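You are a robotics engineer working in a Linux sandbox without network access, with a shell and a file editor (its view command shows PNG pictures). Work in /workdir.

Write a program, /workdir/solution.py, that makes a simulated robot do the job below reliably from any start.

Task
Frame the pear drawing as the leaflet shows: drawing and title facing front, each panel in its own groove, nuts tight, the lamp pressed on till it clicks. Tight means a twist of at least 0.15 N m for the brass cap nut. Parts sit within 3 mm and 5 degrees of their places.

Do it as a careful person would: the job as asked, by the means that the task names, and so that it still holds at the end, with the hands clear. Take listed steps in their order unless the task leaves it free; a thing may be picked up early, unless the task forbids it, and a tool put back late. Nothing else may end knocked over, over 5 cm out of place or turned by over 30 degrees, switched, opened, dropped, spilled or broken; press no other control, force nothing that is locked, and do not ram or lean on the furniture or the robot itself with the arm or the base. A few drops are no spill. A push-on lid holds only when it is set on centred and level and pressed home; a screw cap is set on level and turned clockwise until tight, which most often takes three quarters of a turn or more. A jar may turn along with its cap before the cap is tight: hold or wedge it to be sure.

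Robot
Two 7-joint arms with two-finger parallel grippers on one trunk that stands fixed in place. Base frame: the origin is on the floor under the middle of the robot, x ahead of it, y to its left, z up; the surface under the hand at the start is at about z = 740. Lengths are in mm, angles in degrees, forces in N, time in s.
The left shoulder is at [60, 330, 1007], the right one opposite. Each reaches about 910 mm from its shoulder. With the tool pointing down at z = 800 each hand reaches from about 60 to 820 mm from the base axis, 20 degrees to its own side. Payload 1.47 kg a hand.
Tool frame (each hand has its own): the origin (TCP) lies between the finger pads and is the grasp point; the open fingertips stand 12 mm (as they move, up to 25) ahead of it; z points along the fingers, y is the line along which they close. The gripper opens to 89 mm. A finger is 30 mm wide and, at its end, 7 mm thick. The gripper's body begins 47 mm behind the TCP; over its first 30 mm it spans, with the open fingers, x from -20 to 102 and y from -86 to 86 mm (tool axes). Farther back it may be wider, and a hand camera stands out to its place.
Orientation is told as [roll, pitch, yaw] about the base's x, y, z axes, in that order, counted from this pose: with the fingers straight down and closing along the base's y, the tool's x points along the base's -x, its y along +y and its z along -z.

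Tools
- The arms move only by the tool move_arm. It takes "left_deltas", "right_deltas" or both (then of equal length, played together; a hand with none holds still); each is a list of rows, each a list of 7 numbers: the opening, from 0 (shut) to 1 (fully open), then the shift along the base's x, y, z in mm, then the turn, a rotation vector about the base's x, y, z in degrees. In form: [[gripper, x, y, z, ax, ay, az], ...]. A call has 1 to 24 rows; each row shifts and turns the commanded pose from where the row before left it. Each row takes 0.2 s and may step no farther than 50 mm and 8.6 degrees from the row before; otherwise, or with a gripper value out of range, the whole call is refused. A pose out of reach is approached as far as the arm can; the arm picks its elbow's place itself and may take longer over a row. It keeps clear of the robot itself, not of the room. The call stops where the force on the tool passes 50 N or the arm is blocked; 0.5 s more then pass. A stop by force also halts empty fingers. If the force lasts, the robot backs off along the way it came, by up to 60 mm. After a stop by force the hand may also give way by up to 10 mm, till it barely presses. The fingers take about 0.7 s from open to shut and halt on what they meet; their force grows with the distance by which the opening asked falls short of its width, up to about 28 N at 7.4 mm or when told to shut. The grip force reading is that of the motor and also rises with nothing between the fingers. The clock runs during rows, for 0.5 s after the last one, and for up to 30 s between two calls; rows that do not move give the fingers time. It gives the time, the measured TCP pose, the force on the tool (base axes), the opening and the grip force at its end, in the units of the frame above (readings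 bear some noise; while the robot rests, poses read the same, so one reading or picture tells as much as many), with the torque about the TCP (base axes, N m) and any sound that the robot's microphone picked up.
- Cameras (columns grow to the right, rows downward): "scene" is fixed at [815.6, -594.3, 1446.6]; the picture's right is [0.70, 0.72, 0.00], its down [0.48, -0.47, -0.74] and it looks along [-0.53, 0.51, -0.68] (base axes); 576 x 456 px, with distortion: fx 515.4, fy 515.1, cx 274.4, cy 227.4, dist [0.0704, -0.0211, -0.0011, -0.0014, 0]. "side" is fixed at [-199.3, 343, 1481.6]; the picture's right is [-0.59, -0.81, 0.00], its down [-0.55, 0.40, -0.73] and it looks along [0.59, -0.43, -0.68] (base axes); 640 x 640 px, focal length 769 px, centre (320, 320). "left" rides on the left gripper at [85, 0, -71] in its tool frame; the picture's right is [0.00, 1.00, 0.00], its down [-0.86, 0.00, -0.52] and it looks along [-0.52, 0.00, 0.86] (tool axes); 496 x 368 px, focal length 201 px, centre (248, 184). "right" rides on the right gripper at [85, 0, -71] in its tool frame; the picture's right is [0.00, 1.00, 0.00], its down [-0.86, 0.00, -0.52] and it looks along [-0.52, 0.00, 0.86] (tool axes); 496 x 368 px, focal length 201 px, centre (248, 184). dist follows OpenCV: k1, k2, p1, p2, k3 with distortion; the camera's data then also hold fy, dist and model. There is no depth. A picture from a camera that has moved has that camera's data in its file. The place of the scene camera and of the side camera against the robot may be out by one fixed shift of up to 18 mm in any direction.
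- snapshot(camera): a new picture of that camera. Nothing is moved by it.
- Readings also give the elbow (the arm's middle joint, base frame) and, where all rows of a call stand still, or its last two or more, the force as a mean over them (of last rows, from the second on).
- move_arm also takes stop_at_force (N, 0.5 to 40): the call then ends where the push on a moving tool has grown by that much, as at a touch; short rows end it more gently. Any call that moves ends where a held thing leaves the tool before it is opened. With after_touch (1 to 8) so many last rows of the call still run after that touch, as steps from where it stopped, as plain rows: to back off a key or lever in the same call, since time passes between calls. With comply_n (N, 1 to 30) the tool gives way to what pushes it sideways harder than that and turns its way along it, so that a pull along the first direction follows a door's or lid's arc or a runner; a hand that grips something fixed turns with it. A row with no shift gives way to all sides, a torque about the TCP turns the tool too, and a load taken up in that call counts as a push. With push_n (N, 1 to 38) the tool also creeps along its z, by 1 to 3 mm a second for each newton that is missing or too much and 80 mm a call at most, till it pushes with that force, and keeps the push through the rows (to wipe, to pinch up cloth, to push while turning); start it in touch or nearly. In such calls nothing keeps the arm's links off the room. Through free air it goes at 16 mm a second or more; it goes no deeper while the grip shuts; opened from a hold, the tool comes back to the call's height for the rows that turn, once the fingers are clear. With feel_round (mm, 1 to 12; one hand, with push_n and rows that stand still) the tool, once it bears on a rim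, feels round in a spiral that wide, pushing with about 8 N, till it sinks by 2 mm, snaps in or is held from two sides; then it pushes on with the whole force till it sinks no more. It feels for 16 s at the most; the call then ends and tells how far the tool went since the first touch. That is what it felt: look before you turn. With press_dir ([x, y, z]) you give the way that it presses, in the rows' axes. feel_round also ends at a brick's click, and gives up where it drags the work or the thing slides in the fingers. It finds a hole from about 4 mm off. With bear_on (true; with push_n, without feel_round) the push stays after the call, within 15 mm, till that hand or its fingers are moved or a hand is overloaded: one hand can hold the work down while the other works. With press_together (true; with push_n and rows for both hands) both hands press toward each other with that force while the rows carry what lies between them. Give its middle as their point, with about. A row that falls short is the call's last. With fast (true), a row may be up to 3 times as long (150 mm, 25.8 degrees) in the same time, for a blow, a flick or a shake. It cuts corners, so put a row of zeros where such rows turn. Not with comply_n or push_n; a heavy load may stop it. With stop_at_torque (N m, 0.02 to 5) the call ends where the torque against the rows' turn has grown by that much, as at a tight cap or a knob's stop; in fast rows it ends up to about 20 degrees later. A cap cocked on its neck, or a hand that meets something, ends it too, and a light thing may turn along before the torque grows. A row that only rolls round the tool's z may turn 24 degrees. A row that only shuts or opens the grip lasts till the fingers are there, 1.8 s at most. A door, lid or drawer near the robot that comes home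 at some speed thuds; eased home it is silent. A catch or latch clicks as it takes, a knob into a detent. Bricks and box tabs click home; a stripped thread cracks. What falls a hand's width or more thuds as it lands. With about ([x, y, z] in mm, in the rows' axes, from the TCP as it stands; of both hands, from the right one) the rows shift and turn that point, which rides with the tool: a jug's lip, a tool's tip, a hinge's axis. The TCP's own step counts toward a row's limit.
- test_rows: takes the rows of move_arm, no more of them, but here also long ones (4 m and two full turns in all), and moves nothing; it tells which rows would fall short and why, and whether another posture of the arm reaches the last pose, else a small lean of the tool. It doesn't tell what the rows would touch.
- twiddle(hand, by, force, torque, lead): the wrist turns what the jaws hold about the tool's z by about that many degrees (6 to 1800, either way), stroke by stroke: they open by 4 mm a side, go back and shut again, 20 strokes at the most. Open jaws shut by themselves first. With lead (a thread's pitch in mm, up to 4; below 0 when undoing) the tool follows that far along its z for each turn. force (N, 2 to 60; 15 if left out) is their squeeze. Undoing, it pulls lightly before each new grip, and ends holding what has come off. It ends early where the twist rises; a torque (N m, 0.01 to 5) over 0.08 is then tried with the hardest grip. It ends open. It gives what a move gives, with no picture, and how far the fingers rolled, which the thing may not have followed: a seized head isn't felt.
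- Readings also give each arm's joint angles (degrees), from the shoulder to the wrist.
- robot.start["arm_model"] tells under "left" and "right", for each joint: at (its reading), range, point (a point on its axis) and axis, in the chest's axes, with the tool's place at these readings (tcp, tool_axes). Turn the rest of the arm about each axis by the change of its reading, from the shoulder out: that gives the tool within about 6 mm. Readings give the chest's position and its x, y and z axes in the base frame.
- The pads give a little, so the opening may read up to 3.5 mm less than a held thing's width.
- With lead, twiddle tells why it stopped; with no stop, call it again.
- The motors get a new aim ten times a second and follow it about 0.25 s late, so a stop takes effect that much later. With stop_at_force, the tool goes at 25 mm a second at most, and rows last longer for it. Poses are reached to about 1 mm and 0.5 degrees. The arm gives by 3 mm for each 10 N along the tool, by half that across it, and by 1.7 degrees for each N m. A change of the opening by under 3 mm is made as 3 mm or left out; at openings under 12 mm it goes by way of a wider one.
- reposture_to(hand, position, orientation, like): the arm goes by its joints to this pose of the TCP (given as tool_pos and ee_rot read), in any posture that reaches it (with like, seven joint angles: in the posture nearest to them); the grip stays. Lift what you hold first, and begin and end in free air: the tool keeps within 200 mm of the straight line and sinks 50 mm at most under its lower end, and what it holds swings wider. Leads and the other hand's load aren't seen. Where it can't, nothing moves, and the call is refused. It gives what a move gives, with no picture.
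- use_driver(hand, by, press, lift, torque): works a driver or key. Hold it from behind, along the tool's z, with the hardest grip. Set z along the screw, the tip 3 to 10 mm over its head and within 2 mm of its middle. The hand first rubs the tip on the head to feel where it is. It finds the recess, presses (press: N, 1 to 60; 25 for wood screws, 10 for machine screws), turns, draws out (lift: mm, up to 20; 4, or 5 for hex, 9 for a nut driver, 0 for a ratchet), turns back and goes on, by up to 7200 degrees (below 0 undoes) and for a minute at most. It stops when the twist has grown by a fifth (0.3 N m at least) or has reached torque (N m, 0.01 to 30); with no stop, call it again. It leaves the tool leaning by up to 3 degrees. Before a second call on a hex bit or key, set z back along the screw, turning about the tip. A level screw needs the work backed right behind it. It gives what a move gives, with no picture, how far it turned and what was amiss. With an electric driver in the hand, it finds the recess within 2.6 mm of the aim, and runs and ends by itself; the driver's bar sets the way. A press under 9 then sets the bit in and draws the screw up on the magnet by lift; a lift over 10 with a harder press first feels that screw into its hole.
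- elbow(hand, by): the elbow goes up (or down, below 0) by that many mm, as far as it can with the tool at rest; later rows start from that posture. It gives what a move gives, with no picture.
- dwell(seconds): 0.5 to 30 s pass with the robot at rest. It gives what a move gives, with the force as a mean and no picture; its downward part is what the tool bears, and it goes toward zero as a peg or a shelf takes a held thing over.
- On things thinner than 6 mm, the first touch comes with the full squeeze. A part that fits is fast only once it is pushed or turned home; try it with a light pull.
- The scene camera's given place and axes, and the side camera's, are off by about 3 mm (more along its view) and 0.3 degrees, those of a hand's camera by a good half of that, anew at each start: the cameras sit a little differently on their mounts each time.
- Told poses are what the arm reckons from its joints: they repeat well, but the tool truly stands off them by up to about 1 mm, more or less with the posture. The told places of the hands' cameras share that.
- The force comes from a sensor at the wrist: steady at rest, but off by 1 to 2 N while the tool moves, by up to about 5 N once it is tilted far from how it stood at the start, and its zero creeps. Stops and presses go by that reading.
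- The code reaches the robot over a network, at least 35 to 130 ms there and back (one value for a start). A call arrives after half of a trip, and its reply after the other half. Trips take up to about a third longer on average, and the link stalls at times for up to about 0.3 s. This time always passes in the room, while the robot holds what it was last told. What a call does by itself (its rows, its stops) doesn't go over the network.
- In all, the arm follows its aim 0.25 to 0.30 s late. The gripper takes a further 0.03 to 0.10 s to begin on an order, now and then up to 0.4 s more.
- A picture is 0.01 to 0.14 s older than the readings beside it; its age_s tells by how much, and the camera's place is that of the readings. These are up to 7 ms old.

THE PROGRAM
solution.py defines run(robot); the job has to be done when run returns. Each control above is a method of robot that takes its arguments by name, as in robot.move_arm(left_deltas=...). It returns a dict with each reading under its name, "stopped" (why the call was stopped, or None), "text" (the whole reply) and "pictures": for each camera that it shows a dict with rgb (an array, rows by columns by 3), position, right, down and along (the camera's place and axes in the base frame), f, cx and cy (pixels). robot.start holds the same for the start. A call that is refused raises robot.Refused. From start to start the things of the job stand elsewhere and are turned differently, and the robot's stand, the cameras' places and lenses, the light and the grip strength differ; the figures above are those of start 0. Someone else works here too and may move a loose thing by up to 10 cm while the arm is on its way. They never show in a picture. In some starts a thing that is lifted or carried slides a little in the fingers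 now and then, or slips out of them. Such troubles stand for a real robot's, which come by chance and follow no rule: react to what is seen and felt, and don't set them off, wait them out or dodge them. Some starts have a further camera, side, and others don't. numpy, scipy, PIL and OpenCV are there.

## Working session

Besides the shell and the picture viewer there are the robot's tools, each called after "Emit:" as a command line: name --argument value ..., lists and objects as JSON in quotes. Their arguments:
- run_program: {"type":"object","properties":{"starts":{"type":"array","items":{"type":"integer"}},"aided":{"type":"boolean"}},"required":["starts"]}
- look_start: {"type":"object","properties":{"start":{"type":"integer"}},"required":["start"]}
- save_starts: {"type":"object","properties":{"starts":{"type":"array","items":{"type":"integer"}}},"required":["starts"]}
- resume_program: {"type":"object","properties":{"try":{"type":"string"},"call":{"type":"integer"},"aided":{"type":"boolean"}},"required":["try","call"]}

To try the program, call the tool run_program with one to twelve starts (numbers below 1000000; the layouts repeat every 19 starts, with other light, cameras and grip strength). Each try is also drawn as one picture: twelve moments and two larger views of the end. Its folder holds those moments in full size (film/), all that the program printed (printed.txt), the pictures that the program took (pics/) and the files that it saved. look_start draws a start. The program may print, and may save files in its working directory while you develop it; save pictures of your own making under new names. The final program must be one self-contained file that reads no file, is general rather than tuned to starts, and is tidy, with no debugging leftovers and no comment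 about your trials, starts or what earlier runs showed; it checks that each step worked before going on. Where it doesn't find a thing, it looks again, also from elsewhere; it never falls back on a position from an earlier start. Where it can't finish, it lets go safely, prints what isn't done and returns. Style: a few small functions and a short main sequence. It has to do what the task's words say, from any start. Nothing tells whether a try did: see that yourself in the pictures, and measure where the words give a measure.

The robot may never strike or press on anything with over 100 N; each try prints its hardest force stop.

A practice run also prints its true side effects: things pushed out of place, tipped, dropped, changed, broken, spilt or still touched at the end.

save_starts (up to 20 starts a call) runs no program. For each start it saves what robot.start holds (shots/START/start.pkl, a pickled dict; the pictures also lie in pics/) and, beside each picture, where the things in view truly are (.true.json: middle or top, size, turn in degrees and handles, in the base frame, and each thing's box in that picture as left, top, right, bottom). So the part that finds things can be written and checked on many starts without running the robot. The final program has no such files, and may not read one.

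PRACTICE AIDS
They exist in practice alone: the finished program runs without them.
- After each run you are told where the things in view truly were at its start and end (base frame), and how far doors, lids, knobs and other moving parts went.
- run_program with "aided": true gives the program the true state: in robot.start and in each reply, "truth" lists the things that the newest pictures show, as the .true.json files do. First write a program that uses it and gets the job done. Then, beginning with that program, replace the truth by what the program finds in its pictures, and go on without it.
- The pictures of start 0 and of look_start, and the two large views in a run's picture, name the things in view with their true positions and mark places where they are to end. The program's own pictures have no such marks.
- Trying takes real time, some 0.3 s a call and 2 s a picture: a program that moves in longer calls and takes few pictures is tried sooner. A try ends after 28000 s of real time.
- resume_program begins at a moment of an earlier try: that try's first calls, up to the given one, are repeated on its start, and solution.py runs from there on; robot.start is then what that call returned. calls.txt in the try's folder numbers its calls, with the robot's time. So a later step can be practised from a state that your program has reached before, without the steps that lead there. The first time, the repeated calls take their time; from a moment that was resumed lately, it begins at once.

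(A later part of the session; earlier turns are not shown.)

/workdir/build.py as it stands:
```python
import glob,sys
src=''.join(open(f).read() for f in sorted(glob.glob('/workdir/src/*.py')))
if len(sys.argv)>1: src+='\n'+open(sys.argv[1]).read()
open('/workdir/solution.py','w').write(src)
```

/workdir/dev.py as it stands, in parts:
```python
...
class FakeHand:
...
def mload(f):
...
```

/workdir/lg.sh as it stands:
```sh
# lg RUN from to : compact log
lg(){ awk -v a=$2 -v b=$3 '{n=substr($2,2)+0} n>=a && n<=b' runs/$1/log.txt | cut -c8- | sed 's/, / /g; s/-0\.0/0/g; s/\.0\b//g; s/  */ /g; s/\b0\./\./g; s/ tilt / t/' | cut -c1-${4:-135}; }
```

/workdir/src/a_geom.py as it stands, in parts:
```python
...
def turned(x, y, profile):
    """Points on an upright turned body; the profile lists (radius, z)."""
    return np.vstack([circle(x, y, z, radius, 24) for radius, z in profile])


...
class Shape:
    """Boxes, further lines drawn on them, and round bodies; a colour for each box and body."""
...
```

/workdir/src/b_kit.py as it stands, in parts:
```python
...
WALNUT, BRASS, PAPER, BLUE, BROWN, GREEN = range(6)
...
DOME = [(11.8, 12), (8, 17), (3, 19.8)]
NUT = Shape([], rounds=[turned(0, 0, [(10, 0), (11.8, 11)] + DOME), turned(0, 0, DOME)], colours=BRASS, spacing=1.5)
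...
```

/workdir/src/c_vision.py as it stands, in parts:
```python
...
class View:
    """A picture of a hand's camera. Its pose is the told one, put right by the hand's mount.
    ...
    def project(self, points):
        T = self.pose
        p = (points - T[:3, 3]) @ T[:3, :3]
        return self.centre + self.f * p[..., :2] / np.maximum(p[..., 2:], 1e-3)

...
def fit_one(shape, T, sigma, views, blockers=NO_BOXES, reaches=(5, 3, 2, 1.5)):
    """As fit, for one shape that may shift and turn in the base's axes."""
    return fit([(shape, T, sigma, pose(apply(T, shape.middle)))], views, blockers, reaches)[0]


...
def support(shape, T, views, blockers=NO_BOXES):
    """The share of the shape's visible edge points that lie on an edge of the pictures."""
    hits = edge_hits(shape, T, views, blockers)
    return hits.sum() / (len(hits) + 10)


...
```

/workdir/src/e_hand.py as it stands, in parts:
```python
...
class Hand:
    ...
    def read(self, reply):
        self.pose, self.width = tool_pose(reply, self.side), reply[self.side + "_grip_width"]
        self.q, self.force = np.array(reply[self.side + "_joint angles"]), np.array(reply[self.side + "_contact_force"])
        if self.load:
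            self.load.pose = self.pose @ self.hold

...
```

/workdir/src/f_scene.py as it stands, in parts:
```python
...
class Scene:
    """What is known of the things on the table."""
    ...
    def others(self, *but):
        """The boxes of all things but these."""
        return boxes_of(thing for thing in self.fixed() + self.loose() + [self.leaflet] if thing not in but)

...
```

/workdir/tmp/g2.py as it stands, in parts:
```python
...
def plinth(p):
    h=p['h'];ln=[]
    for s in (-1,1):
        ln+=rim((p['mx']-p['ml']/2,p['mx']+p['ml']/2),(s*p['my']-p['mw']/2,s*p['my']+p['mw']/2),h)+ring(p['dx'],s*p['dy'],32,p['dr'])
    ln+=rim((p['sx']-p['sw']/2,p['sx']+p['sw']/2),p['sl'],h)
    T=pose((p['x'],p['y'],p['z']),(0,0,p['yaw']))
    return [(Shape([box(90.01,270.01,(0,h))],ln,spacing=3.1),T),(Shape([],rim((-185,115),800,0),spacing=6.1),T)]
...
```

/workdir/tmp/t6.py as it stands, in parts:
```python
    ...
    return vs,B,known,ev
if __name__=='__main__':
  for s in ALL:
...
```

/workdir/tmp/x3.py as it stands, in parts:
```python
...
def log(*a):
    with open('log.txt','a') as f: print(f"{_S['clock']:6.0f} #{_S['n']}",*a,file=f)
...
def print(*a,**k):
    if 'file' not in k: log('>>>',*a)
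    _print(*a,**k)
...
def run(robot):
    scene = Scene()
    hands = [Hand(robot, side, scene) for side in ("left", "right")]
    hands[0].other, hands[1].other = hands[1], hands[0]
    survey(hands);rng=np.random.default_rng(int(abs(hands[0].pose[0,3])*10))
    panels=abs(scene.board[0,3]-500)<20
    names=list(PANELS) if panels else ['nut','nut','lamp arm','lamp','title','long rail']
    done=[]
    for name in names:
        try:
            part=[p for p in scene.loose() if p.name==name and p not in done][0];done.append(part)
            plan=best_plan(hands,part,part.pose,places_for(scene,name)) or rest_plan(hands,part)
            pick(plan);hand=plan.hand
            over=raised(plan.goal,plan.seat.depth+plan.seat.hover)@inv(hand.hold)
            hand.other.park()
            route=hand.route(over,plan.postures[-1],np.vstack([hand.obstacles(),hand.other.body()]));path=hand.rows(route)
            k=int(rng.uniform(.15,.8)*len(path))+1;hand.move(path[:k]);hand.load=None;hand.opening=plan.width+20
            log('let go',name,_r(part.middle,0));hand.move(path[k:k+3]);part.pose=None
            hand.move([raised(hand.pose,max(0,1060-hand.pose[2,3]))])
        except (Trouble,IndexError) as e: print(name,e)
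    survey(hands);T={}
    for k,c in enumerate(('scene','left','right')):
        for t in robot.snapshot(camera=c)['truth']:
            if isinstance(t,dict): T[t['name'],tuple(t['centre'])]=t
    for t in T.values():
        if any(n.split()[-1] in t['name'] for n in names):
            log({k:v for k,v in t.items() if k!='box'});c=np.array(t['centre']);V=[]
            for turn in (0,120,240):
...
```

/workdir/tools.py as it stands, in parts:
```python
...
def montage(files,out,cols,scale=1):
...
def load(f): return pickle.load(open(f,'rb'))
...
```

Emit:
run_program --starts '[8,11,6,4]' --aided true

```text
start 8: the program crashed; ended at 36 s after 24 calls; force stops 0; side effects: none; picture: runs/033_start8/film.png
truly, at the start (base frame, mm): short bottom rail middle [320.0, 115.0, 754.0], turned -90.0 degrees; grooved post middle [517.0, -389.0, 757.0], turned 115.0 degrees; grooved post middle [467.0, -289.0, 849.0], turned 116.0 degrees; clear pane middle [477.0, 290.0, 824.0], turned -90.0 degrees; window mount middle [387.0, 290.0, 824.0], turned -90.0 degrees; pear drawing middle [432.0, 290.0, 824.0], turned -90.0 degrees; backing board middle [522.0, 290.0, 824.0], turned -90.0 degrees; long top rail middle [292.0, -173.0, 767.0], turned 103.0 degrees; lamp arm middle [505.0, -350.0, 778.0], turned -90.0 degrees; title plate middle [310.0, 295.0, 763.0], turned -90.0 degrees; brass cap nut middle [420.0, -195.0, 756.0], turned -90.0 degrees; brass cap nut middle [420.0, -255.0, 756.0], turned -90.0 degrees; picture lamp middle [373.0, -347.0, 754.0], turned 21.0 degrees; frame plinth middle [450.0, 5.0, 762.0], turned -90.0 degrees; green parts board middle [415.0, 5.0, 758.0], turned -90.0 degrees; framing leaflet middle [707.0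, 63.0, 873.0], turned -98.0 degrees
truly, at the end (base frame, mm): short bottom rail middle [320.0, 115.0, 754.0], turned -90.0 degrees; grooved post middle [517.0, -389.0, 757.0], turned 115.0 degrees; grooved post middle [467.0, -289.0, 849.0], turned 116.0 degrees; clear pane middle [477.0, 290.0, 824.0], turned -90.0 degrees; window mount middle [387.0, 290.0, 824.0], turned -90.0 degrees; pear drawing middle [432.0, 290.0, 824.0], turned -90.0 degrees; backing board middle [522.0, 290.0, 824.0], turned -90.0 degrees; long top rail middle [292.0, -173.0, 767.0], turned 103.0 degrees; lamp arm middle [505.0, -350.0, 778.0], turned -90.0 degrees; title plate middle [310.0, 295.0, 763.0], turned -90.0 degrees; brass cap nut middle [420.0, -195.0, 756.0], turned -90.0 degrees; brass cap nut middle [420.0, -255.0, 756.0], turned -90.0 degrees; picture lamp middle [373.0, -347.0, 754.0], turned 21.0 degrees; framing leaflet middle [707.0, 63.0, 873.0], turned -98.0 degrees; frame plinth middle [450.0, 5.0, 762.0], turned -90.0 degrees; green parts board middle [415.0, 5.0, 758.0], turned -90.0 degrees
Traceback (most recent call last):
  File "solution.py", line 1756, in run
    pick(plan);hand=plan.hand
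    ~~~~^^^^^^
  File "solution.py", line 1693, in pick
    try: _pick(plan)
         ~~~~~^^^^^^
  File "solution.py", line 1447, in pick
    hand, part = plan.hand, plan.part
                 ^^^^^^^^^
AttributeError: 'NoneType' object has no attribute 'hand'

start 11: the program crashed; ended at 91 s after 29 calls; force stops 0; side effects: none; picture: runs/033_start11/film.png
truly, at the start (base frame, mm): short bottom rail middle [320.0, 115.0, 754.0], turned -90.0 degrees; grooved post middle [578.0, -51.0, 755.0], turned 180.0 degrees; grooved post middle [372.0, -248.0, 766.0], turned -127.0 degrees; clear pane middle [473.0, 290.0, 824.0], turned -90.0 degrees; window mount middle [387.0, 290.0, 824.0], turned -90.0 degrees; pear drawing middle [428.0, 290.0, 824.0], turned -90.0 degrees; backing board middle [518.0, 290.0, 824.0], turned -90.0 degrees; long top rail middle [288.0, -367.0, 767.0], turned -105.0 degrees; lamp arm middle [505.0, -350.0, 778.0], turned -90.0 degrees; title plate middle [310.0, 295.0, 763.0], turned -90.0 degrees; brass cap nut middle [413.0, -176.0, 756.0], turned -126.0 degrees; brass cap nut middle [421.0, -254.0, 756.0], turned -90.0 degrees; picture lamp middle [370.0, -330.0, 754.0], turned -90.0 degrees; frame plinth middle [450.0, 5.0, 762.0], turned -90.0 degrees; green parts board middle [415.0, 5.0, 758.0], turned -90.0 degrees; framing leaflet middle [710.0, 64.0, 873.0], turned -91.0 degrees
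truly, at the end (base frame, mm): short bottom rail middle [320.0, 115.0, 754.0], turned -90.0 degrees; grooved post middle [578.0, -51.0, 755.0], turned 180.0 degrees; grooved post middle [372.0, -248.0, 766.0], turned -127.0 degrees; clear pane middle [473.0, 290.0, 824.0], turned -90.0 degrees; window mount middle [387.0, 290.0, 824.0], turned -90.0 degrees; pear drawing middle [428.0, 290.0, 824.0], turned -90.0 degrees; backing board middle [518.0, 290.0, 824.0], turned -90.0 degrees; long top rail middle [288.0, -367.0, 767.0], turned -105.0 degrees; lamp arm middle [505.0, -350.0, 778.0], turned -90.0 degrees; title plate middle [310.0, 295.0, 763.0], turned -90.0 degrees; brass cap nut middle [413.0, -176.0, 756.0], turned -126.0 degrees; brass cap nut middle [421.0, -254.0, 756.0], turned -90.0 degrees; picture lamp middle [370.0, -330.0, 754.0], turned -90.0 degrees; frame plinth middle [450.0, 5.0, 762.0], turned -90.0 degrees; green parts board middle [415.0, 5.0, 758.0], turned -90.0 degrees; framing leaflet middle [710.0, 64.0, 873.0], turned -91.0 degrees
Traceback (most recent call last):
  File "solution.py", line 1756, in run
    pick(plan);hand=plan.hand
    ~~~~^^^^^^
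  File "solution.py", line 1693, in pick
    try: _pick(plan)
         ~~~~~^^^^^^
  File "solution.py", line 1447, in pick
    hand, part = plan.hand, plan.part
                 ^^^^^^^^^
AttributeError: 'NoneType' object has no attribute 'hand'

start 6: the program ran to its end; ended at 323 s after 136 calls; force stops 0; side effects: frame pane was dropped, not set down; frame study was dropped, not set down; frame back was dropped, not set down; picture: runs/033_start6/film.png
truly, at the start (base frame, mm): short bottom rail middle [370.0, 115.0, 754.0], turned -90.0 degrees; grooved post middle [609.0, -210.0, 849.0], turned -11.0 degrees; grooved post middle [325.0, -337.0, 757.0], turned -83.0 degrees; clear pane middle [523.0, 290.0, 824.0], turned -90.0 degrees; window mount middle [437.0, 290.0, 824.0], turned -90.0 degrees; pear drawing middle [478.0, 290.0, 824.0], turned -90.0 degrees; backing board middle [568.0, 290.0, 824.0], turned -90.0 degrees; long top rail middle [348.0, -168.0, 767.0], turned 102.0 degrees; lamp arm middle [555.0, -350.0, 778.0], turned -90.0 degrees; title plate middle [360.0, 295.0, 763.0], turned -90.0 degrees; brass cap nut middle [460.0, -207.0, 756.0], turned -80.0 degrees; brass cap nut middle [470.0, -255.0, 756.0], turned -90.0 degrees; picture lamp middle [420.0, -330.0, 754.0], turned -90.0 degrees; frame plinth middle [500.0, 5.0, 762.0], turned -90.0 degrees; green parts board middle [465.0, 5.0, 758.0], turned -90.0 degrees; framing leaflet middle [803.0, 4.0, 873.0], turned -105.0 degrees
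truly, at the end (base frame, mm): short bottom rail middle [370.0, 115.0, 754.0], turned -90.0 degrees; grooved post middle [609.0, -210.0, 849.0], turned -11.0 degrees; grooved post middle [325.0, -337.0, 757.0], turned -72.0 degrees; clear pane middle [482.0, 114.0, 777.0], turned -72.0 degrees; window mount middle [420.0, 110.0, 767.0], turned -94.0 degrees; pear drawing middle [610.0, 83.0, 759.0], turned -93.0 degrees; backing board middle [645.0, 137.0, 746.0], turned -98.0 degrees; long top rail middle [348.0, -168.0, 767.0], turned 102.0 degrees; lamp arm middle [555.0, -350.0, 778.0], turned -90.0 degrees; title plate middle [360.0, 295.0, 763.0], turned -90.0 degrees; brass cap nut middle [460.0, -207.0, 756.0], turned -80.0 degrees; brass cap nut middle [470.0, -255.0, 756.0], turned -90.0 degrees; picture lamp middle [420.0, -330.0, 754.0], turned -90.0 degrees; green parts board middle [465.0, 5.0, 758.0], turned -90.0 degrees; frame plinth middle [500.0, 5.0, 762.0], turned -90.0 degrees; framing leaflet middle [803.0, 4.0, 873.0], turned -105.0 degrees

start 4: the program ran to its end; ended at 270 s after 114 calls; force stops 1, the hardest at 64 N; side effects: none; picture: runs/033_start4/film.png
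truly, at the start (base frame, mm): short bottom rail middle [305.0, 153.0, 752.0], turned 88.0 degrees; grooved post middle [598.0, -439.0, 757.0], turned 102.0 degrees; grooved post middle [491.0, -394.0, 849.0], turned -40.0 degrees; clear pane middle [523.0, 240.0, 824.0], turned -90.0 degrees; window mount middle [437.0, 240.0, 824.0], turned -90.0 degrees; pear drawing middle [478.0, 240.0, 824.0], turned -90.0 degrees; backing board middle [568.0, 240.0, 824.0], turned -90.0 degrees; long top rail middle [370.0, -190.0, 767.0], turned -90.0 degrees; lamp arm middle [555.0, -400.0, 778.0], turned -90.0 degrees; title plate middle [360.0, 245.0, 763.0], turned -90.0 degrees; brass cap nut middle [470.0, -245.0, 756.0], turned -90.0 degrees; brass cap nut middle [470.0, -305.0, 756.0], turned -90.0 degrees; picture lamp middle [420.0, -380.0, 754.0], turned -90.0 degrees; frame plinth middle [500.0, -45.0, 762.0], turned -90.0 degrees; green parts board middle [465.0, -45.0, 758.0], turned -90.0 degrees; framing leaflet middle [769.0, 22.0, 873.0], turned -87.0 degrees
truly, at the end (base frame, mm): short bottom rail middle [293.0, 153.0, 752.0], turned 90.0 degrees; grooved post middle [598.0, -433.0, 757.0], turned 103.0 degrees; grooved post middle [490.0, -390.0, 849.0], turned -38.0 degrees; clear pane middle [506.0, 245.0, 824.0], turned -89.0 degrees; window mount middle [381.0, 166.0, 774.0], turned -82.0 degrees; pear drawing middle [521.0, 391.0, 809.0], turned 117.0 degrees; backing board middle [570.0, 105.0, 833.0], turned -90.0 degrees; long top rail middle [364.0, -189.0, 767.0], turned -89.0 degrees; lamp arm middle [554.0, -395.0, 778.0], turned -89.0 degrees; title plate middle [342.0, 246.0, 763.0], turned -89.0 degrees; brass cap nut middle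 [465.0, -242.0, 756.0], turned -89.0 degrees; brass cap nut middle [467.0, -302.0, 756.0], turned -89.0 degrees; picture lamp middle [418.0, -378.0, 754.0], turned -89.0 degrees; framing leaflet middle [769.0, 22.0, 873.0], turned -87.0 degrees; frame plinth middle [491.0, -41.0, 762.0], turned -89.0 degrees; green parts board middle [456.0, -42.0, 758.0], turned -89.0 degrees
clear pane the left hand didn't get through: stopped in row 3 (left hand): the force on the tool passed its limit at 64 N (the readings are from after the stop); the commanded pose is now the measured one
```

```bash
cd /workdir && grep -h "let go\|'name'" runs/033_start6/log.txt runs/033_start4/log.txt | cut -c1-200; cat > tmp/c3.py <<'EOF'
exec(open('/workdir/dev.py').read())
ims=[]
for r in sys.argv[1:]:
    vs=load(f'/workdir/runs/{r}/resurvey2.pk')
    ims+=[vs[k][0]['rgb'][...,::-1].copy() for k in (0,1,6)]
montage(ims,'/workdir/tmp/m1.png',3)
EOF
python tmp/c3.py 033_start6 033_start4
```

```text
   116 #40 let go backing board [563.0, 132.0, 1020.0]
   133 #52 let go pear drawing [520.0, 59.0, 1042.0]
   151 #64 let go window mount [505.0, 91.0, 1045.0]
   169 #76 let go clear pane [531.0, 133.0, 1024.0]
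   250 #100 {'name': 'clear pane', 'centre': [482.0, 114.0, 777.0], 'size': [200.0, 3.0, 148.0], 'yaw': -72.0, 'tilt': 95, 'foot_top_z': [766.0, 789.0]}
   262 #106 {'name': 'window mount', 'centre': [420.0, 110.0, 767.0], 'size': [200.0, 3.0, 148.0], 'yaw': -94.0, 'tilt': 93, 'foot_top_z': [762.0, 773.0]}
   275 #113 {'name': 'pear drawing', 'centre': [610.0, 83.0, 759.0], 'size': [200.0, 3.0, 148.0], 'yaw': -93.0, 'tilt': 99, 'foot_top_z': [745.0, 773.0]}
   299 #121 {'name': 'backing board', 'centre': [645.0, 137.0, 746.0], 'size': [200.0, 3.0, 148.0], 'yaw': -98.0, 'tilt': 93, 'foot_top_z': [740.0, 752.0]}
   310 #127 {'name': 'green parts board', 'centre': [465.0, 5.0, 758.0], 'size': [800.0, 300.0, 36.0], 'yaw': -90.0, 'tilt': 0, 'foot_top_z': [740.0, 776.0]}
    96 #36 let go backing board [568.0, 111.0, 1018.0]
   114 #48 let go pear drawing [522.0, 61.0, 1059.0]
   134 #60 let go window mount [483.0, 167.0, 1044.0]
   205 #84 {'name': 'clear pane', 'centre': [506.0, 245.0, 824.0], 'size': [200.0, 3.0, 148.0], 'yaw': -89.0, 'tilt': 3, 'foot_top_z': [750.0, 898.0]}
   219 #90 {'name': 'window mount', 'centre': [381.0, 166.0, 774.0], 'size': [200.0, 3.0, 148.0], 'yaw': -82.0, 'tilt': 95, 'foot_top_z': [757.0, 790.0]}
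   233 #96 {'name': 'pear drawing', 'centre': [521.0, 391.0, 809.0], 'size': [200.0, 3.0, 148.0], 'yaw': 117.0, 'tilt': 151, 'foot_top_z': [740.0, 879.0]}
   256 #105 {'name': 'backing board', 'centre': [570.0, 105.0, 833.0], 'size': [200.0, 3.0, 148.0], 'yaw': -90.0, 'tilt': 15, 'foot_top_z': [746.0, 919.0]}
```

View /workdir/tmp/m1.png

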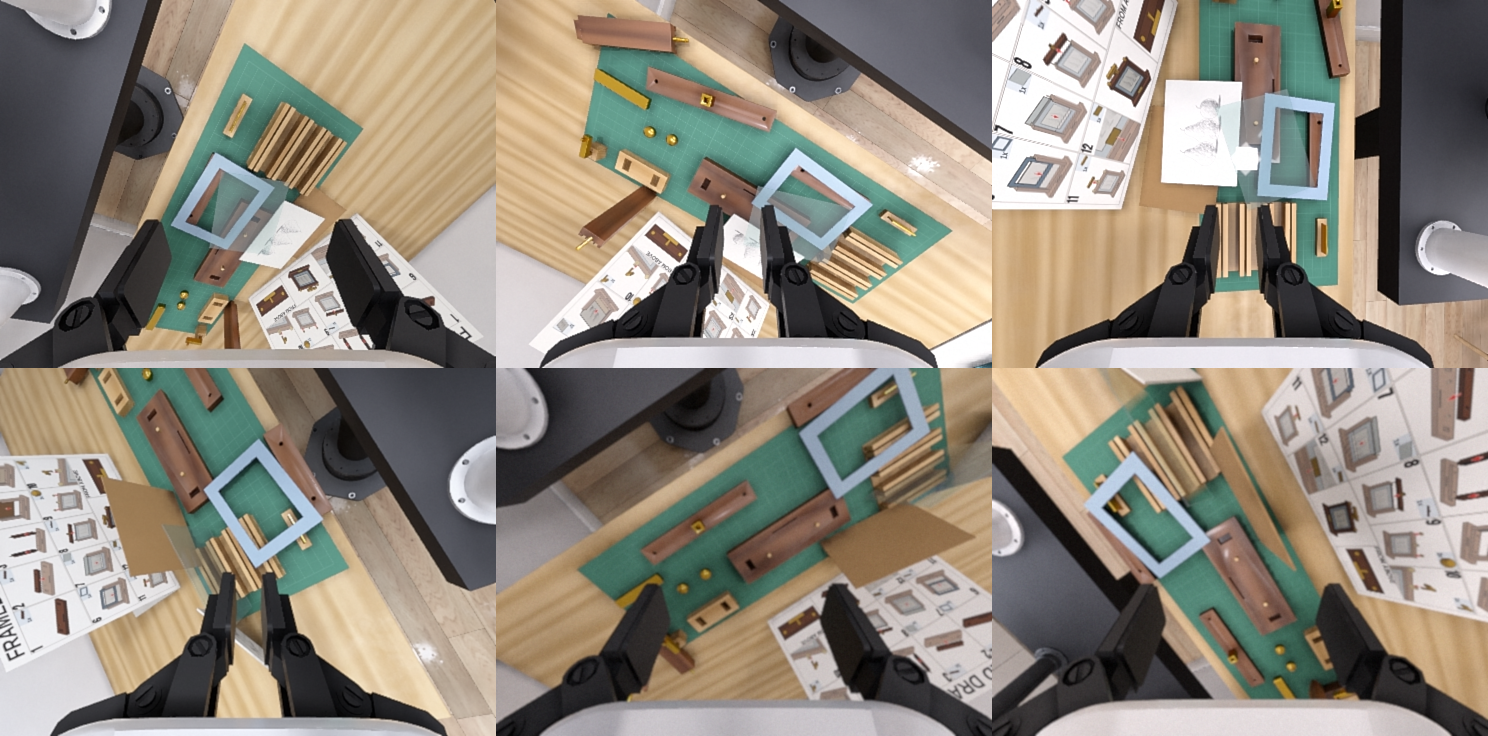

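```bash
cd /workdir && sed -i 's/    panels=abs(scene.board\[0,3\]-500)<20/    panels=False/; s/except (Trouble,IndexError) as e/except (Trouble,IndexError,AttributeError,TypeError) as e/' tmp/x3.py && python build.py tmp/x3.py
```

```text
(no output)
```

Emit:
run_program --starts '[0,5,9,17]' --aided true

```text
start 0: the program ran to its end; ended at 464 s after 186 calls; force stops 0; side effects: none; picture: runs/034_start0/film.png
truly, at the start (base frame, mm): short bottom rail middle [213.0, -72.0, 754.0], turned -90.0 degrees; grooved post middle [253.0, -424.0, 757.0], turned 179.0 degrees; grooved post middle [548.0, -137.0, 751.0], turned -164.0 degrees; clear pane middle [423.0, 190.0, 824.0], turned -90.0 degrees; window mount middle [337.0, 190.0, 824.0], turned -90.0 degrees; pear drawing middle [378.0, 190.0, 824.0], turned -90.0 degrees; backing board middle [468.0, 190.0, 824.0], turned -90.0 degrees; long top rail middle [270.0, -240.0, 767.0], turned -90.0 degrees; lamp arm middle [455.0, -450.0, 778.0], turned -90.0 degrees; title plate middle [260.0, 195.0, 763.0], turned -90.0 degrees; brass cap nut middle [370.0, -295.0, 756.0], turned -90.0 degrees; brass cap nut middle [371.0, -335.0, 756.0], turned 113.0 degrees; picture lamp middle [347.0, -432.0, 754.0], turned -56.0 degrees; frame plinth middle [400.0, -95.0, 762.0], turned -90.0 degrees; green parts board middle [365.0, -95.0, 758.0], turned -90.0 degrees; framing leaflet middle [692.0, -107.0, 873.0], turned -78.0 degrees
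truly, at the end (base frame, mm): short bottom rail middle [213.0, -72.0, 754.0], turned -90.0 degrees; grooved post middle [253.0, -424.0, 757.0], turned -178.0 degrees; grooved post middle [548.0, -137.0, 751.0], turned -164.0 degrees; clear pane middle [423.0, 190.0, 824.0], turned -90.0 degrees; window mount middle [337.0, 190.0, 824.0], turned -90.0 degrees; pear drawing middle [378.0, 190.0, 824.0], turned -90.0 degrees; backing board middle [468.0, 190.0, 824.0], turned -90.0 degrees; long top rail middle [298.0, -185.0, 762.0], turned -91.0 degrees; lamp arm middle [472.0, -305.0, 767.0], turned -90.0 degrees; title plate middle [252.0, 210.0, 771.0], turned -91.0 degrees; brass cap nut middle [381.0, -356.0, 757.0], turned -167.0 degrees; brass cap nut middle [369.0, -335.0, 756.0], turned 111.0 degrees; picture lamp middle [415.0, -318.0, 767.0], turned -11.0 degrees; frame plinth middle [400.0, -95.0, 762.0], turned -90.0 degrees; green parts board middle [365.0, -95.0, 758.0], turned -90.0 degrees; framing leaflet middle [692.0, -107.0, 873.0], turned -78.0 degrees
nut the fingers met something on their way to the nut

start 5: the program ran to its end; ended at 449 s after 190 calls; force stops 0; side effects: none; picture: runs/034_start5/film.png
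truly, at the start (base frame, mm): short bottom rail middle [367.0, 34.0, 754.0], turned -103.0 degrees; grooved post middle [689.0, -286.0, 818.0], turned 172.0 degrees; grooved post middle [679.0, -381.0, 828.0], turned 63.0 degrees; clear pane middle [523.0, 190.0, 824.0], turned -90.0 degrees; window mount middle [437.0, 190.0, 824.0], turned -90.0 degrees; pear drawing middle [478.0, 190.0, 824.0], turned -90.0 degrees; backing board middle [568.0, 190.0, 824.0], turned -90.0 degrees; long top rail middle [370.0, -240.0, 767.0], turned -90.0 degrees; lamp arm middle [555.0, -450.0, 778.0], turned -90.0 degrees; title plate middle [360.0, 195.0, 763.0], turned -90.0 degrees; brass cap nut middle [470.0, -295.0, 756.0], turned -90.0 degrees; brass cap nut middle [470.0, -355.0, 756.0], turned -90.0 degrees; picture lamp middle [417.0, -448.0, 754.0], turned 8.0 degrees; frame plinth middle [500.0, -95.0, 762.0], turned -90.0 degrees; green parts board middle [465.0, -95.0, 758.0], turned -90.0 degrees; framing leaflet middle [789.0, -185.0, 873.0], turned -96.0 degrees
truly, at the end (base frame, mm): short bottom rail middle [366.0, 34.0, 754.0], turned -103.0 degrees; grooved post middle [689.0, -286.0, 818.0], turned 172.0 degrees; grooved post middle [679.0, -381.0, 828.0], turned 63.0 degrees; clear pane middle [523.0, 190.0, 824.0], turned -90.0 degrees; window mount middle [432.0, 225.0, 824.0], turned -90.0 degrees; pear drawing middle [478.0, 190.0, 824.0], turned -90.0 degrees; backing board middle [568.0, 190.0, 824.0], turned -90.0 degrees; long top rail middle [424.0, -202.0, 767.0], turned -91.0 degrees; lamp arm middle [538.0, -218.0, 768.0], turned -91.0 degrees; title plate middle [423.0, 74.0, 747.0], turned 94.0 degrees; brass cap nut middle [508.0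, -289.0, 756.0], turned 50.0 degrees; brass cap nut middle [529.0, -323.0, 756.0], turned 155.0 degrees; picture lamp middle [500.0, -315.0, 768.0], turned 41.0 degrees; frame plinth middle [500.0, -95.0, 762.0], turned -90.0 degrees; framing leaflet middle [789.0, -185.0, 873.0], turned -96.0 degrees; green parts board middle [465.0, -95.0, 758.0], turned -90.0 degrees

start 9: the program ran to its end; ended at 417 s after 181 calls; force stops 0; side effects: frame left nut was dropped, not set down; frame rail was dropped, not set down; frame right nut was dropped, not set down; picture: runs/034_start9/film.png
truly, at the start (base frame, mm): short bottom rail middle [246.0, 42.0, 754.0], turned -109.0 degrees; grooved post middle [592.0, -297.0, 815.0], turned 54.0 degrees; grooved post middle [591.0, -223.0, 816.0], turned -175.0 degrees; clear pane middle [423.0, 240.0, 824.0], turned -90.0 degrees; window mount middle [337.0, 240.0, 824.0], turned -90.0 degrees; pear drawing middle [378.0, 240.0, 824.0], turned -90.0 degrees; backing board middle [468.0, 240.0, 824.0], turned -90.0 degrees; long top rail middle [266.0, -342.0, 767.0], turned -88.0 degrees; lamp arm middle [455.0, -400.0, 778.0], turned -90.0 degrees; title plate middle [260.0, 245.0, 763.0], turned -90.0 degrees; brass cap nut middle [370.0, -245.0, 756.0], turned -90.0 degrees; brass cap nut middle [370.0, -305.0, 756.0], turned -90.0 degrees; picture lamp middle [320.0, -380.0, 754.0], turned -90.0 degrees; frame plinth middle [400.0, -45.0, 762.0], turned -90.0 degrees; framing leaflet middle [675.0, -87.0, 873.0], turned -86.0 degrees; green parts board middle [365.0, -45.0, 758.0], turned -90.0 degrees
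truly, at the end (base frame, mm): short bottom rail middle [246.0, 42.0, 754.0], turned -109.0 degrees; grooved post middle [592.0, -297.0, 815.0], turned 55.0 degrees; grooved post middle [591.0, -223.0, 816.0], turned -174.0 degrees; clear pane middle [423.0, 240.0, 824.0], turned -90.0 degrees; window mount middle [337.0, 240.0, 824.0], turned -90.0 degrees; pear drawing middle [378.0, 240.0, 824.0], turned -90.0 degrees; backing board middle [468.0, 240.0, 824.0], turned -90.0 degrees; long top rail middle [334.0, -230.0, 775.0], turned -83.0 degrees; lamp arm middle [435.0, -182.0, 760.0], turned 174.0 degrees; title plate middle [224.0, 266.0, 747.0], turned -91.0 degrees; brass cap nut middle [404.0, -151.0, 776.0], turned 110.0 degrees; brass cap nut middle [395.0, -191.0, 757.0], turned -158.0 degrees; picture lamp middle [397.0, -288.0, 754.0], turned -91.0 degrees; frame plinth middle [400.0, -45.0, 762.0], turned -90.0 degrees; green parts board middle [365.0, -45.0, 758.0], turned -90.0 degrees; framing leaflet middle [675.0, -87.0, 873.0], turned -86.0 degrees

start 17: the program ran to its end; ended at 463 s after 193 calls; force stops 0; side effects: frame left nut was dropped, not set down; frame rail was dropped, not set down; frame right nut was dropped, not set down; picture: runs/034_start17/film.png
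truly, at the start (base frame, mm): short bottom rail middle [359.0, 15.0, 753.0], turned 99.0 degrees; grooved post middle [658.0, -153.0, 757.0], turned -165.0 degrees; grooved post middle [390.0, -457.0, 849.0], turned 155.0 degrees; clear pane middle [573.0, 190.0, 824.0], turned -90.0 degrees; window mount middle [487.0, 190.0, 824.0], turned -90.0 degrees; pear drawing middle [528.0, 190.0, 824.0], turned -90.0 degrees; backing board middle [618.0, 190.0, 824.0], turned -90.0 degrees; long top rail middle [400.0, -295.0, 767.0], turned 78.0 degrees; lamp arm middle [605.0, -450.0, 778.0], turned -90.0 degrees; title plate middle [410.0, 195.0, 763.0], turned -90.0 degrees; brass cap nut middle [520.0, -295.0, 756.0], turned -90.0 degrees; brass cap nut middle [521.0, -372.0, 756.0], turned -143.0 degrees; picture lamp middle [470.0, -430.0, 754.0], turned -90.0 degrees; frame plinth middle [550.0, -95.0, 762.0], turned -90.0 degrees; green parts board middle [515.0, -95.0, 758.0], turned -90.0 degrees
truly, at the end (base frame, mm): short bottom rail middle [359.0, 15.0, 753.0], turned 99.0 degrees; grooved post middle [658.0, -153.0, 757.0], turned -165.0 degrees; grooved post middle [390.0, -457.0, 849.0], turned 155.0 degrees; clear pane middle [573.0, 190.0, 824.0], turned -90.0 degrees; window mount middle [488.0, 190.0, 824.0], turned -90.0 degrees; pear drawing middle [528.0, 190.0, 824.0], turned -90.0 degrees; backing board middle [618.0, 190.0, 824.0], turned -90.0 degrees; long top rail middle [516.0, -178.0, 789.0], turned 85.0 degrees; lamp arm middle [504.0, -295.0, 752.0], turned 81.0 degrees; title plate middle [465.0, 88.0, 747.0], turned -85.0 degrees; brass cap nut middle [523.0, -308.0, 756.0], turned 151.0 degrees; brass cap nut middle [561.0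, -266.0, 756.0], turned -130.0 degrees; picture lamp middle [544.0, -290.0, 764.0], turned -80.0 degrees; frame plinth middle [550.0, -95.0, 762.0], turned -90.0 degrees; green parts board middle [515.0, -95.0, 758.0], turned -90.0 degrees; framing leaflet middle [833.0, -145.0, 873.0], turned -102.0 degrees
long rail the left hand didn't get through: out of reach
```

```bash
cd /workdir && for s in 0 5 9 17; do echo == $s; grep -h "let go\|'name'\|>>>\| ! " runs/034_start$s/log.txt | grep -v "short bottom" | sed "s/'size.*'yaw/'yaw/; s/'//g; s/\.0//g; s/, / /g" | cut -c8-200; done; grep -h " survey " runs/034_start*/log.txt | awk 'NR%2==0' | sed "s/.*'long rail/long rail/; s/'//g; s/\.0//g; s/, / /g"; . ./lg.sh;  lg 034_start0 23 60 | head -14
```

```text
== 0
#38 let go nut [398 -240 924]
#39    ! left move_arm [405.1 -200 1010.9] [0.1 -0.2 -0.1] [03 01 0] None {heard: thud}
#48 >>> nut the fingers met something on their way to the nut
#60 let go lamp arm [482 -306 911]
#61    ! right move_arm [480.4 -237 970] [-0.3 0.4 -0.1] [-06 -05 0] None {heard: thud}
#72 let go lamp [416 -323 880]
#73    ! right move_arm [425 -265.1 940.1] [0.1 0.2 0] [-04 01 0] None {heard: thud}
#85 let go title [253 210 915]
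#86    ! right move_arm [255.6 190.3 998.2] [0.5 0.4 0.1] [-07 08 01] None {heard: thud}
#100 let go long rail [336 -193 865]
#132 {name: long top rail centre: [298 -185 762] yaw: -91 tilt: 113 foot_top_z: [736 789]}
#142 {name: lamp arm centre: [472 -305 767] yaw: -90 tilt: 21 foot_top_z: [731 802]}
#148 {name: title plate centre: [252 210 771] yaw: -91 tilt: 0 foot_top_z: [758 784]}
#156 {name: brass cap nut centre: [381 -356 757] yaw: -167 tilt: 89 foot_top_z: [741 774]}
#167 {name: brass cap nut centre: [369 -335 756] yaw: 111 tilt: 0 foot_top_z: [746 766]}
#177 {name: picture lamp centre: [415 -318 767] yaw: -11 tilt: 13 foot_top_z: [746 787]}
== 5
#39 let go nut [505 -297 876]
#40    ! right move_arm [513.4 -247.9 953] [0.1 0.1 -0.1] [-02 01 01] None {heard: thud}
#51 let go nut [493 -274 847]
#52    ! right move_arm [509.3 -237.5 937.7] [0 -0.1 -0.6] [01 -01 0] None {heard: thud}
#63 let go lamp arm [554 -218 966]
#64    ! right move_arm [536.2 -152.9 1022.9] [-0.1 0.1 0] [-01 -03 0] None {heard: thud}
#75 let go lamp [498 -311 893]
#76    ! right move_arm [507.3 -244.8 958.2] [0.2 -0.5 -0.7] [07 02 -01] None {heard: thud}
#88 let go title [451 45 1000]
#89    ! right move_arm [475.2 -34.5 1040] [-0.2 -0.3 -0.5] [06 -03 0] None {heard: thud}
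#102 let go long rail [422 -204 855]
#103    ! left move_arm [466.4 -162.4 935.2] [0 -0.2 -0.4] [01 02 0] None {heard: thud}
#136 {name: long top rail centre: [424 -202 767] yaw: -91 tilt: 0 foot_top_z: [746 788]}
#146 {name: lamp arm centre: [538 -218 768] yaw: -91 tilt: 17 foot_top_z: [734 803]}
#153 {name: title plate centre: [423 74 747] yaw: 94 tilt: 90 foot_top_z: [746 749]}
#162 {name: brass cap nut centre: [508 -289 756] yaw: 50 tilt: 173 foot_top_z: [744 768]}
#173 {name: brass cap nut centre: [529 -323 756] yaw: 155 tilt: 173 foot_top_z: [744 768]}
#180 {name: picture lamp centre: [500 -315 768] yaw: 41 tilt: 26 foot_top_z: [746 789]}
== 9
#36 let go nut [404 -208 944]
#37    ! left move_arm [404.7 -150.8 1013.3] [-0.5 0.1 0.8] [-03 -07 0] None {heard: thud}
#48 let go nut [397 -193 923]
#49    ! left move_arm [405.1 -151.4 1015.1] [-0.3 0 0.4] [-01 -04 01] None {heard: thud}
#62 let go lamp arm [461 -165 964]
#63    ! right move_arm [440.4 -100.1 1023.3] [0.6 0 -0.1] [0 09 -01] None {heard: thud}
#74 let go lamp [395 -295 879]
#75    ! right move_arm [412.8 -226.3 943.5] [0.9 0 -0.1] [-01 0.13 -01] None {heard: thud}
#87 let go title [241 264 971]
#88    ! right move_arm [273.4 209.6 1017.3] [0.9 -0.3 -0.1] [03 0.14 01] None {heard: thud}
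#102 let go long rail [360 -230 909]
#103    ! left move_arm [385.1 -166.4 967.5] [-0.2 0.6 0.3] [-08 0 0] None {heard: thud}
#134 {name: long top rail centre: [334 -230 775] yaw: -83 tilt: 35 foot_top_z: [746 803]}
#144 {name: lamp arm centre: [435 -182 760] yaw: 174 tilt: 86 foot_top_z: [743 777]}
#151 {name: title plate centre: [224 266 747] yaw: -91 tilt: 90 foot_top_z: [746 749]}
#157 {name: brass cap nut centre: [404 -151 776] yaw: 110 tilt: 176 foot_top_z: [765 787]}
#164 {name: brass cap nut centre: [395 -191 757] yaw: -158 tilt: 90 foot_top_z: [741 774]}
#171 {name: picture lamp centre: [397 -288 754] yaw: -91 tilt: 0 foot_top_z: [746 762]}
== 17
#36 let go nut [560 -268 913]
#37    ! right move_arm [558.6 -217.7 992.7] [-0.3 -0.3 -0.5] [04 -04 -01] None {heard: thud}
#48 let go nut [556 -234 919]
#49    ! right move_arm [554.6 -201.8 1012.4] [0.3 0 -0.7] [-02 04 -01] None {heard: thud}
#60 let go lamp arm [606 -239 950]
#61    ! right move_arm [593 -173.6 1009.2] [0.2 -0.3 -0.7] [03 04 -03] None {heard: thud}
#72 let go lamp [553 -297 905]
#73    ! right move_arm [557.7 -220.5 975] [0.1 -0.1 -0.5] [-01 0 -01] None {heard: thud}
#84 let go title [485 87 1001]
#85    ! right move_arm [512.9 7.2 1033.1] [-0.2 0.5 -0.3] [-08 -03 -02] None {heard: thud}
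#98 let go long rail [504 -189 913]
#99    ! left move_arm [538.8 -132.6 981.3] [0 -0.3 0.3] [06 -01 0] None {heard: thud}
#100    ! left move_arm [538.3 -132.1 1030.2] [-0.3 0.4 0.7] [-05 -05 01] None {left hand out of reach approached as far as the arm can: row 2 (row 2: the arm is stretched; short by 4 mm and 0 
#100 >>> long rail the left hand didnt get through: out of reach
#132 {name: long top rail centre: [516 -178 789] yaw: 85 tilt: 0 foot_top_z: [768 810]}
#143 {name: lamp arm centre: [504 -295 752] yaw: 81 tilt: 90 foot_top_z: [746 758]}
#153 {name: title plate centre: [465 88 747] yaw: -85 tilt: 90 foot_top_z: [746 749]}
#161 {name: brass cap nut centre: [523 -308 756] yaw: 151 tilt: 173 foot_top_z: [744 768]}
#172 {name: brass cap nut centre: [561 -266 756] yaw: -130 tilt: 0 foot_top_z: [746 766]}
#179 {name: picture lamp centre: [544 -290 764] yaw: -80 tilt: 50 foot_top_z: [747 782]}
long rail [309 -185 768]) (nut [379 -355 756]) (nut [370 -334 756]) (lamp arm [466 -305 781]) (lamp [414 -317 768]) (title None)]
long rail [515 -178 776]) (nut [561 -266 756]) (nut [523 -307 756]) (lamp arm [505 -280 752]) (lamp [543 -289 764]) (title [464 88 747])]
long rail [425 -202 754]) (nut [508 -289 756]) (nut [530 -325 760]) (lamp arm [533 -219 789]) (lamp [501 -317 768]) (title [706 -311 774])]
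long rail [341 -229 764]) (nut [403 -150 780]) (nut [398 -189 756]) (lamp arm [431 -195 761]) (lamp [397 -289 754]) (title [224 266 750])]
#25 survey 10 [399.6 -93.8] [('short rail' [212 -71 754]) ('post' [549 -143 751]) ('post' [255 -429 758]) ('long rail' [269 -239 754]) 
#25 grooves [0 1]
#25 grooves [0 -.6]
#31 seen [.1 .4 -.1 0 0 0] support .68
#35 seen [1.1 1.2 .1 0 0 0] support .31
#38 let go nut [398 -240 924]
#39 ! left move_arm [405.1 -200 1010.9] [.1 -.2 -.1] [.03 .01 0] None {'heard': 'thud'}
#46 seen [-.7 -.4 .1 0 0 0] support .58
#48 >>> nut the fingers met something on their way to the nut
#51 seen [.1 -.7 0 .1 -.1 .2] support .78
#55 seen [-.4 .1 .1 -.1 0 -.2] support .57
#60 let go lamp arm [482 -306 911]
```

```bash
cd /workdir && cat > tmp/c4.py <<'EOF'
exec(open('/workdir/dev.py').read())
def closes(name):
    for f in sorted(glob.glob('/workdir/runs/0*/close*.pk')):
        m=load(f)
        if name in m['truth']['name']:
            st=m['state'];sc=Scene();sc.board=sc.holders.pose=st['board'];sc.plinth.pose=st['plinth'];sc.leaflet.pose=st['leaflet'];sc.known=True;sc.rack=st['rack']
            for p,(T,k) in zip(sc.parts,st['parts']): p.pose=T
            hs={k:FakeHand(k) for k in('left','right')}
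            for k in hs: hs[k].mount=st['mounts'][k];hs[k].scene=sc
            yield f,m['truth'],[View(p,hs[k],rb) for p,k,rb in m['views']],sc,[v[0]['rgb'] for v in m['views']],hs
if __name__=='__main__' and len(sys.argv)>2:
    ims=[];h=int(sys.argv[2])
    for f,t,V,sc,raw,hs in closes(sys.argv[1]):
        for v,r in zip(V,raw):
            c=v.project(np.array(t['centre'])).astype(int);im=cv2.resize(r[c[1]-h:c[1]+h,c[0]-h:c[0]+h,::-1],(160,160),interpolation=cv2.INTER_CUBIC)
            cv2.putText(im,f"{t['tilt']} {t['yaw']:.0f}",(2,12),0,.45,(255,255,255));ims.append(im)
        ims+=[ims[-1]*0]*(3-len(V))
    montage(ims,'/workdir/tmp/m1.png',6)
EOF
python tmp/c4.py nut 22
```

```text
(no output)
```

View /workdir/tmp/m1.png

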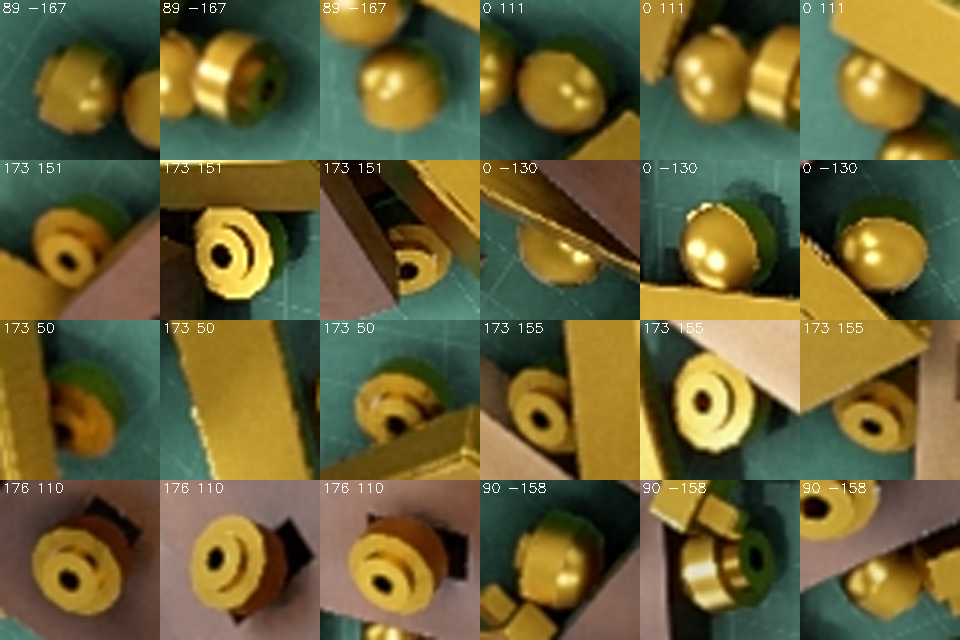

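```bash
cd /workdir && cat > tmp/st3.py <<'EOF'
import re,glob,sys
for r in sorted(glob.glob('runs/0[2-9][0-9]_start*')):
    if r[5:8]<(sys.argv[1] if len(sys.argv)>1 else '027') or r[5:8] in('033','034'): continue
    out=[];cur=None;drops=[]
    for l in open(r+'/log.txt'):
        if 'PLAN' in l:
            m=re.search(r'PLAN (.*?) (left|right) .*lean (\d+)/(\d+) tip\[(.*?)\]',l);cur=[m.group(1)[:7],0,m.group(5).replace('.0','').replace(', ',' ')]
        elif cur and 'meas d' in l:
            cur[1]+=1;d=[float(x) for x in re.search(r'meas d \[(.*?)\]',l).group(1).split(',')]
            if cur[1]==1 and max(map(abs,d[:3]))>2.8 and cur[0]!='title': out.append(f"{cur[0]}({d[0]:.0f} {d[1]:.0f} {d[2]:.0f})")
        elif cur and 'foot felt' in l:
            d=[float(x) for x in re.search(r'felt \[(.*?)\]',l).group(1).split(',')]
            if abs(d[2])>1.5: out.append(f"{cur[0]}(felt {d[2]:.0f})")
        elif '>>>' in l and ('slipped' in l or 'left the tool' in l): out.append(f'DROP-{cur[0]}[{cur[2]}]')
    print(r[5:8],r.split('start')[1],' '.join(out))
EOF
python tmp/st3.py
```

```text
027 1 DROP-post[0 0 62] post(-10 2 -8) post(1 3 1)
027 16 short r(-1 -0 -9) DROP-short r[0 -0 5]
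027 2 window (0 5 -0)
028 19 
028 21 short r(0 -1 9) post(-0 -13 -7) backing(0 -2 -5) pear dr(1 -3 0) lamp ar(5 -1 1) DROP-title[3 0 19]
028 23 
028 24 
028 26 post(-0 -42 9) backing(-0 0 -3)
028 27 
028 28 lamp ar(4 0 -0)
028 29 DROP-short r[0 -0 5] DROP-post[0 5 96] post(1 5 -2) backing(-0 -1 -6) long ra(-0 -0 -4)
028 31 
028 32 
028 33 
028 37 
029 1 
029 5 
030 0 
030 13 
030 18 
030 9 
031 38 post(-0 -5 -7) window (-0 0 -5) DROP-nut[0 0 3]
031 39 post(-0 -4 1)
031 40 
031 41 lamp ar(3 -0 2)
031 44 
031 47 
031 49 short r(-0 -1 -6) post(-0 0 -4) backing(-0 -1 -4) DROP-long ra[0 -0 5] long ra(-0 1 -7)
031 51 DROP-short r[0 -0 5] post(0 -3 2) pear dr(-0 -1 -4) DROP-clear p[0 0 135] lamp ar(3 -1 0)
031 53 post(0 0 -4) pear dr(3 -2 0) DROP-window [0 0 135]
031 54 
031 55 DROP-nut[0 0 3]
031 56 post(-2 -0 -3)
032 57 
032 60 post(-0 8 -5) post(-0 3 -0) clear p(0 -2 -8)
032 74 DROP-short r[0 -0 5]
032 75 backing(1 -0 3)
```

```bash
cd /workdir && cat > tmp/c5.py <<'EOF'
exec(open('/workdir/tmp/c4.py').read())
import re
models={'old':NUT}
for nm,prof,extra in (('hull',[(7,0),(11.8,4)]+DOME,[]),('hull+dome',[(7,0),(11.8,4)]+DOME,[DOME]),('hull+band',[(7,0),(11.8,4)]+DOME,[[(11.8,4),(11.8,12)]]),('c7.5',[(7.5,0),(11.8,3.5)]+DOME,[DOME])):
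    models[nm]=Shape([],rounds=[turned(0,0,p) for p in [prof]+extra],colours=BRASS,spacing=1.5)
R={k:[] for k in models}
for r in sorted(glob.glob('/workdir/runs/03[12]_start*')):
    for f in glob.glob(r+'/m*.pk'):
        m=load(f)
        if m['part'] not in(4,5): continue
        kind='held' if 'guesses' in m else 'sight'
        m=mload(f);p=m['part'];b=m['scene'].others(p)
        for k,sh in models.items():
            T=fit_one(sh,m['T'],[1.2,1.2,.5,.01,.01,.01],m['views'],b);R[k].append((kind=='held',support(sh,T,m['views'],b),*(T-m['T'])[:3,3]))
for k,v in R.items():
    v=np.array(v);print(k,[(int((v[:,0]==h).sum()),v[v[:,0]==h,1:].mean(0).round(2),np.percentile(v[v[:,0]==h,1],[50,60,75]).round(2)) for h in (0,1)])
EOF
python tmp/c5.py
```

```text
old [(62, array([0.63, 0.01, 0.  , 0.01]), array([0.65, 0.66, 0.68])), (149, array([ 0.53, -0.31, -0.08,  0.17]), array([0.53, 0.55, 0.58]))]
hull [(62, array([ 0.56,  0.19,  0.07, -0.01]), array([0.57, 0.61, 0.65])), (149, array([0.54, 0.17, 0.22, 0.06]), array([0.55, 0.56, 0.6 ]))]
hull+dome [(62, array([0.62, 0.01, 0.04, 0.02]), array([0.62, 0.68, 0.7 ])), (149, array([ 0.53, -0.11,  0.01,  0.18]), array([0.52, 0.55, 0.59]))]
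hull+band [(62, array([ 0.61,  0.28,  0.11, -0.03]), array([0.61, 0.66, 0.7 ])), (149, array([0.55, 0.26, 0.14, 0.06]), array([0.55, 0.56, 0.58]))]
c7.5 [(62, array([ 0.64, -0.01,  0.05,  0.03]), array([0.65, 0.67, 0.71])), (149, array([ 0.55, -0.09,  0.02,  0.19]), array([0.55, 0.57, 0.62]))]
```

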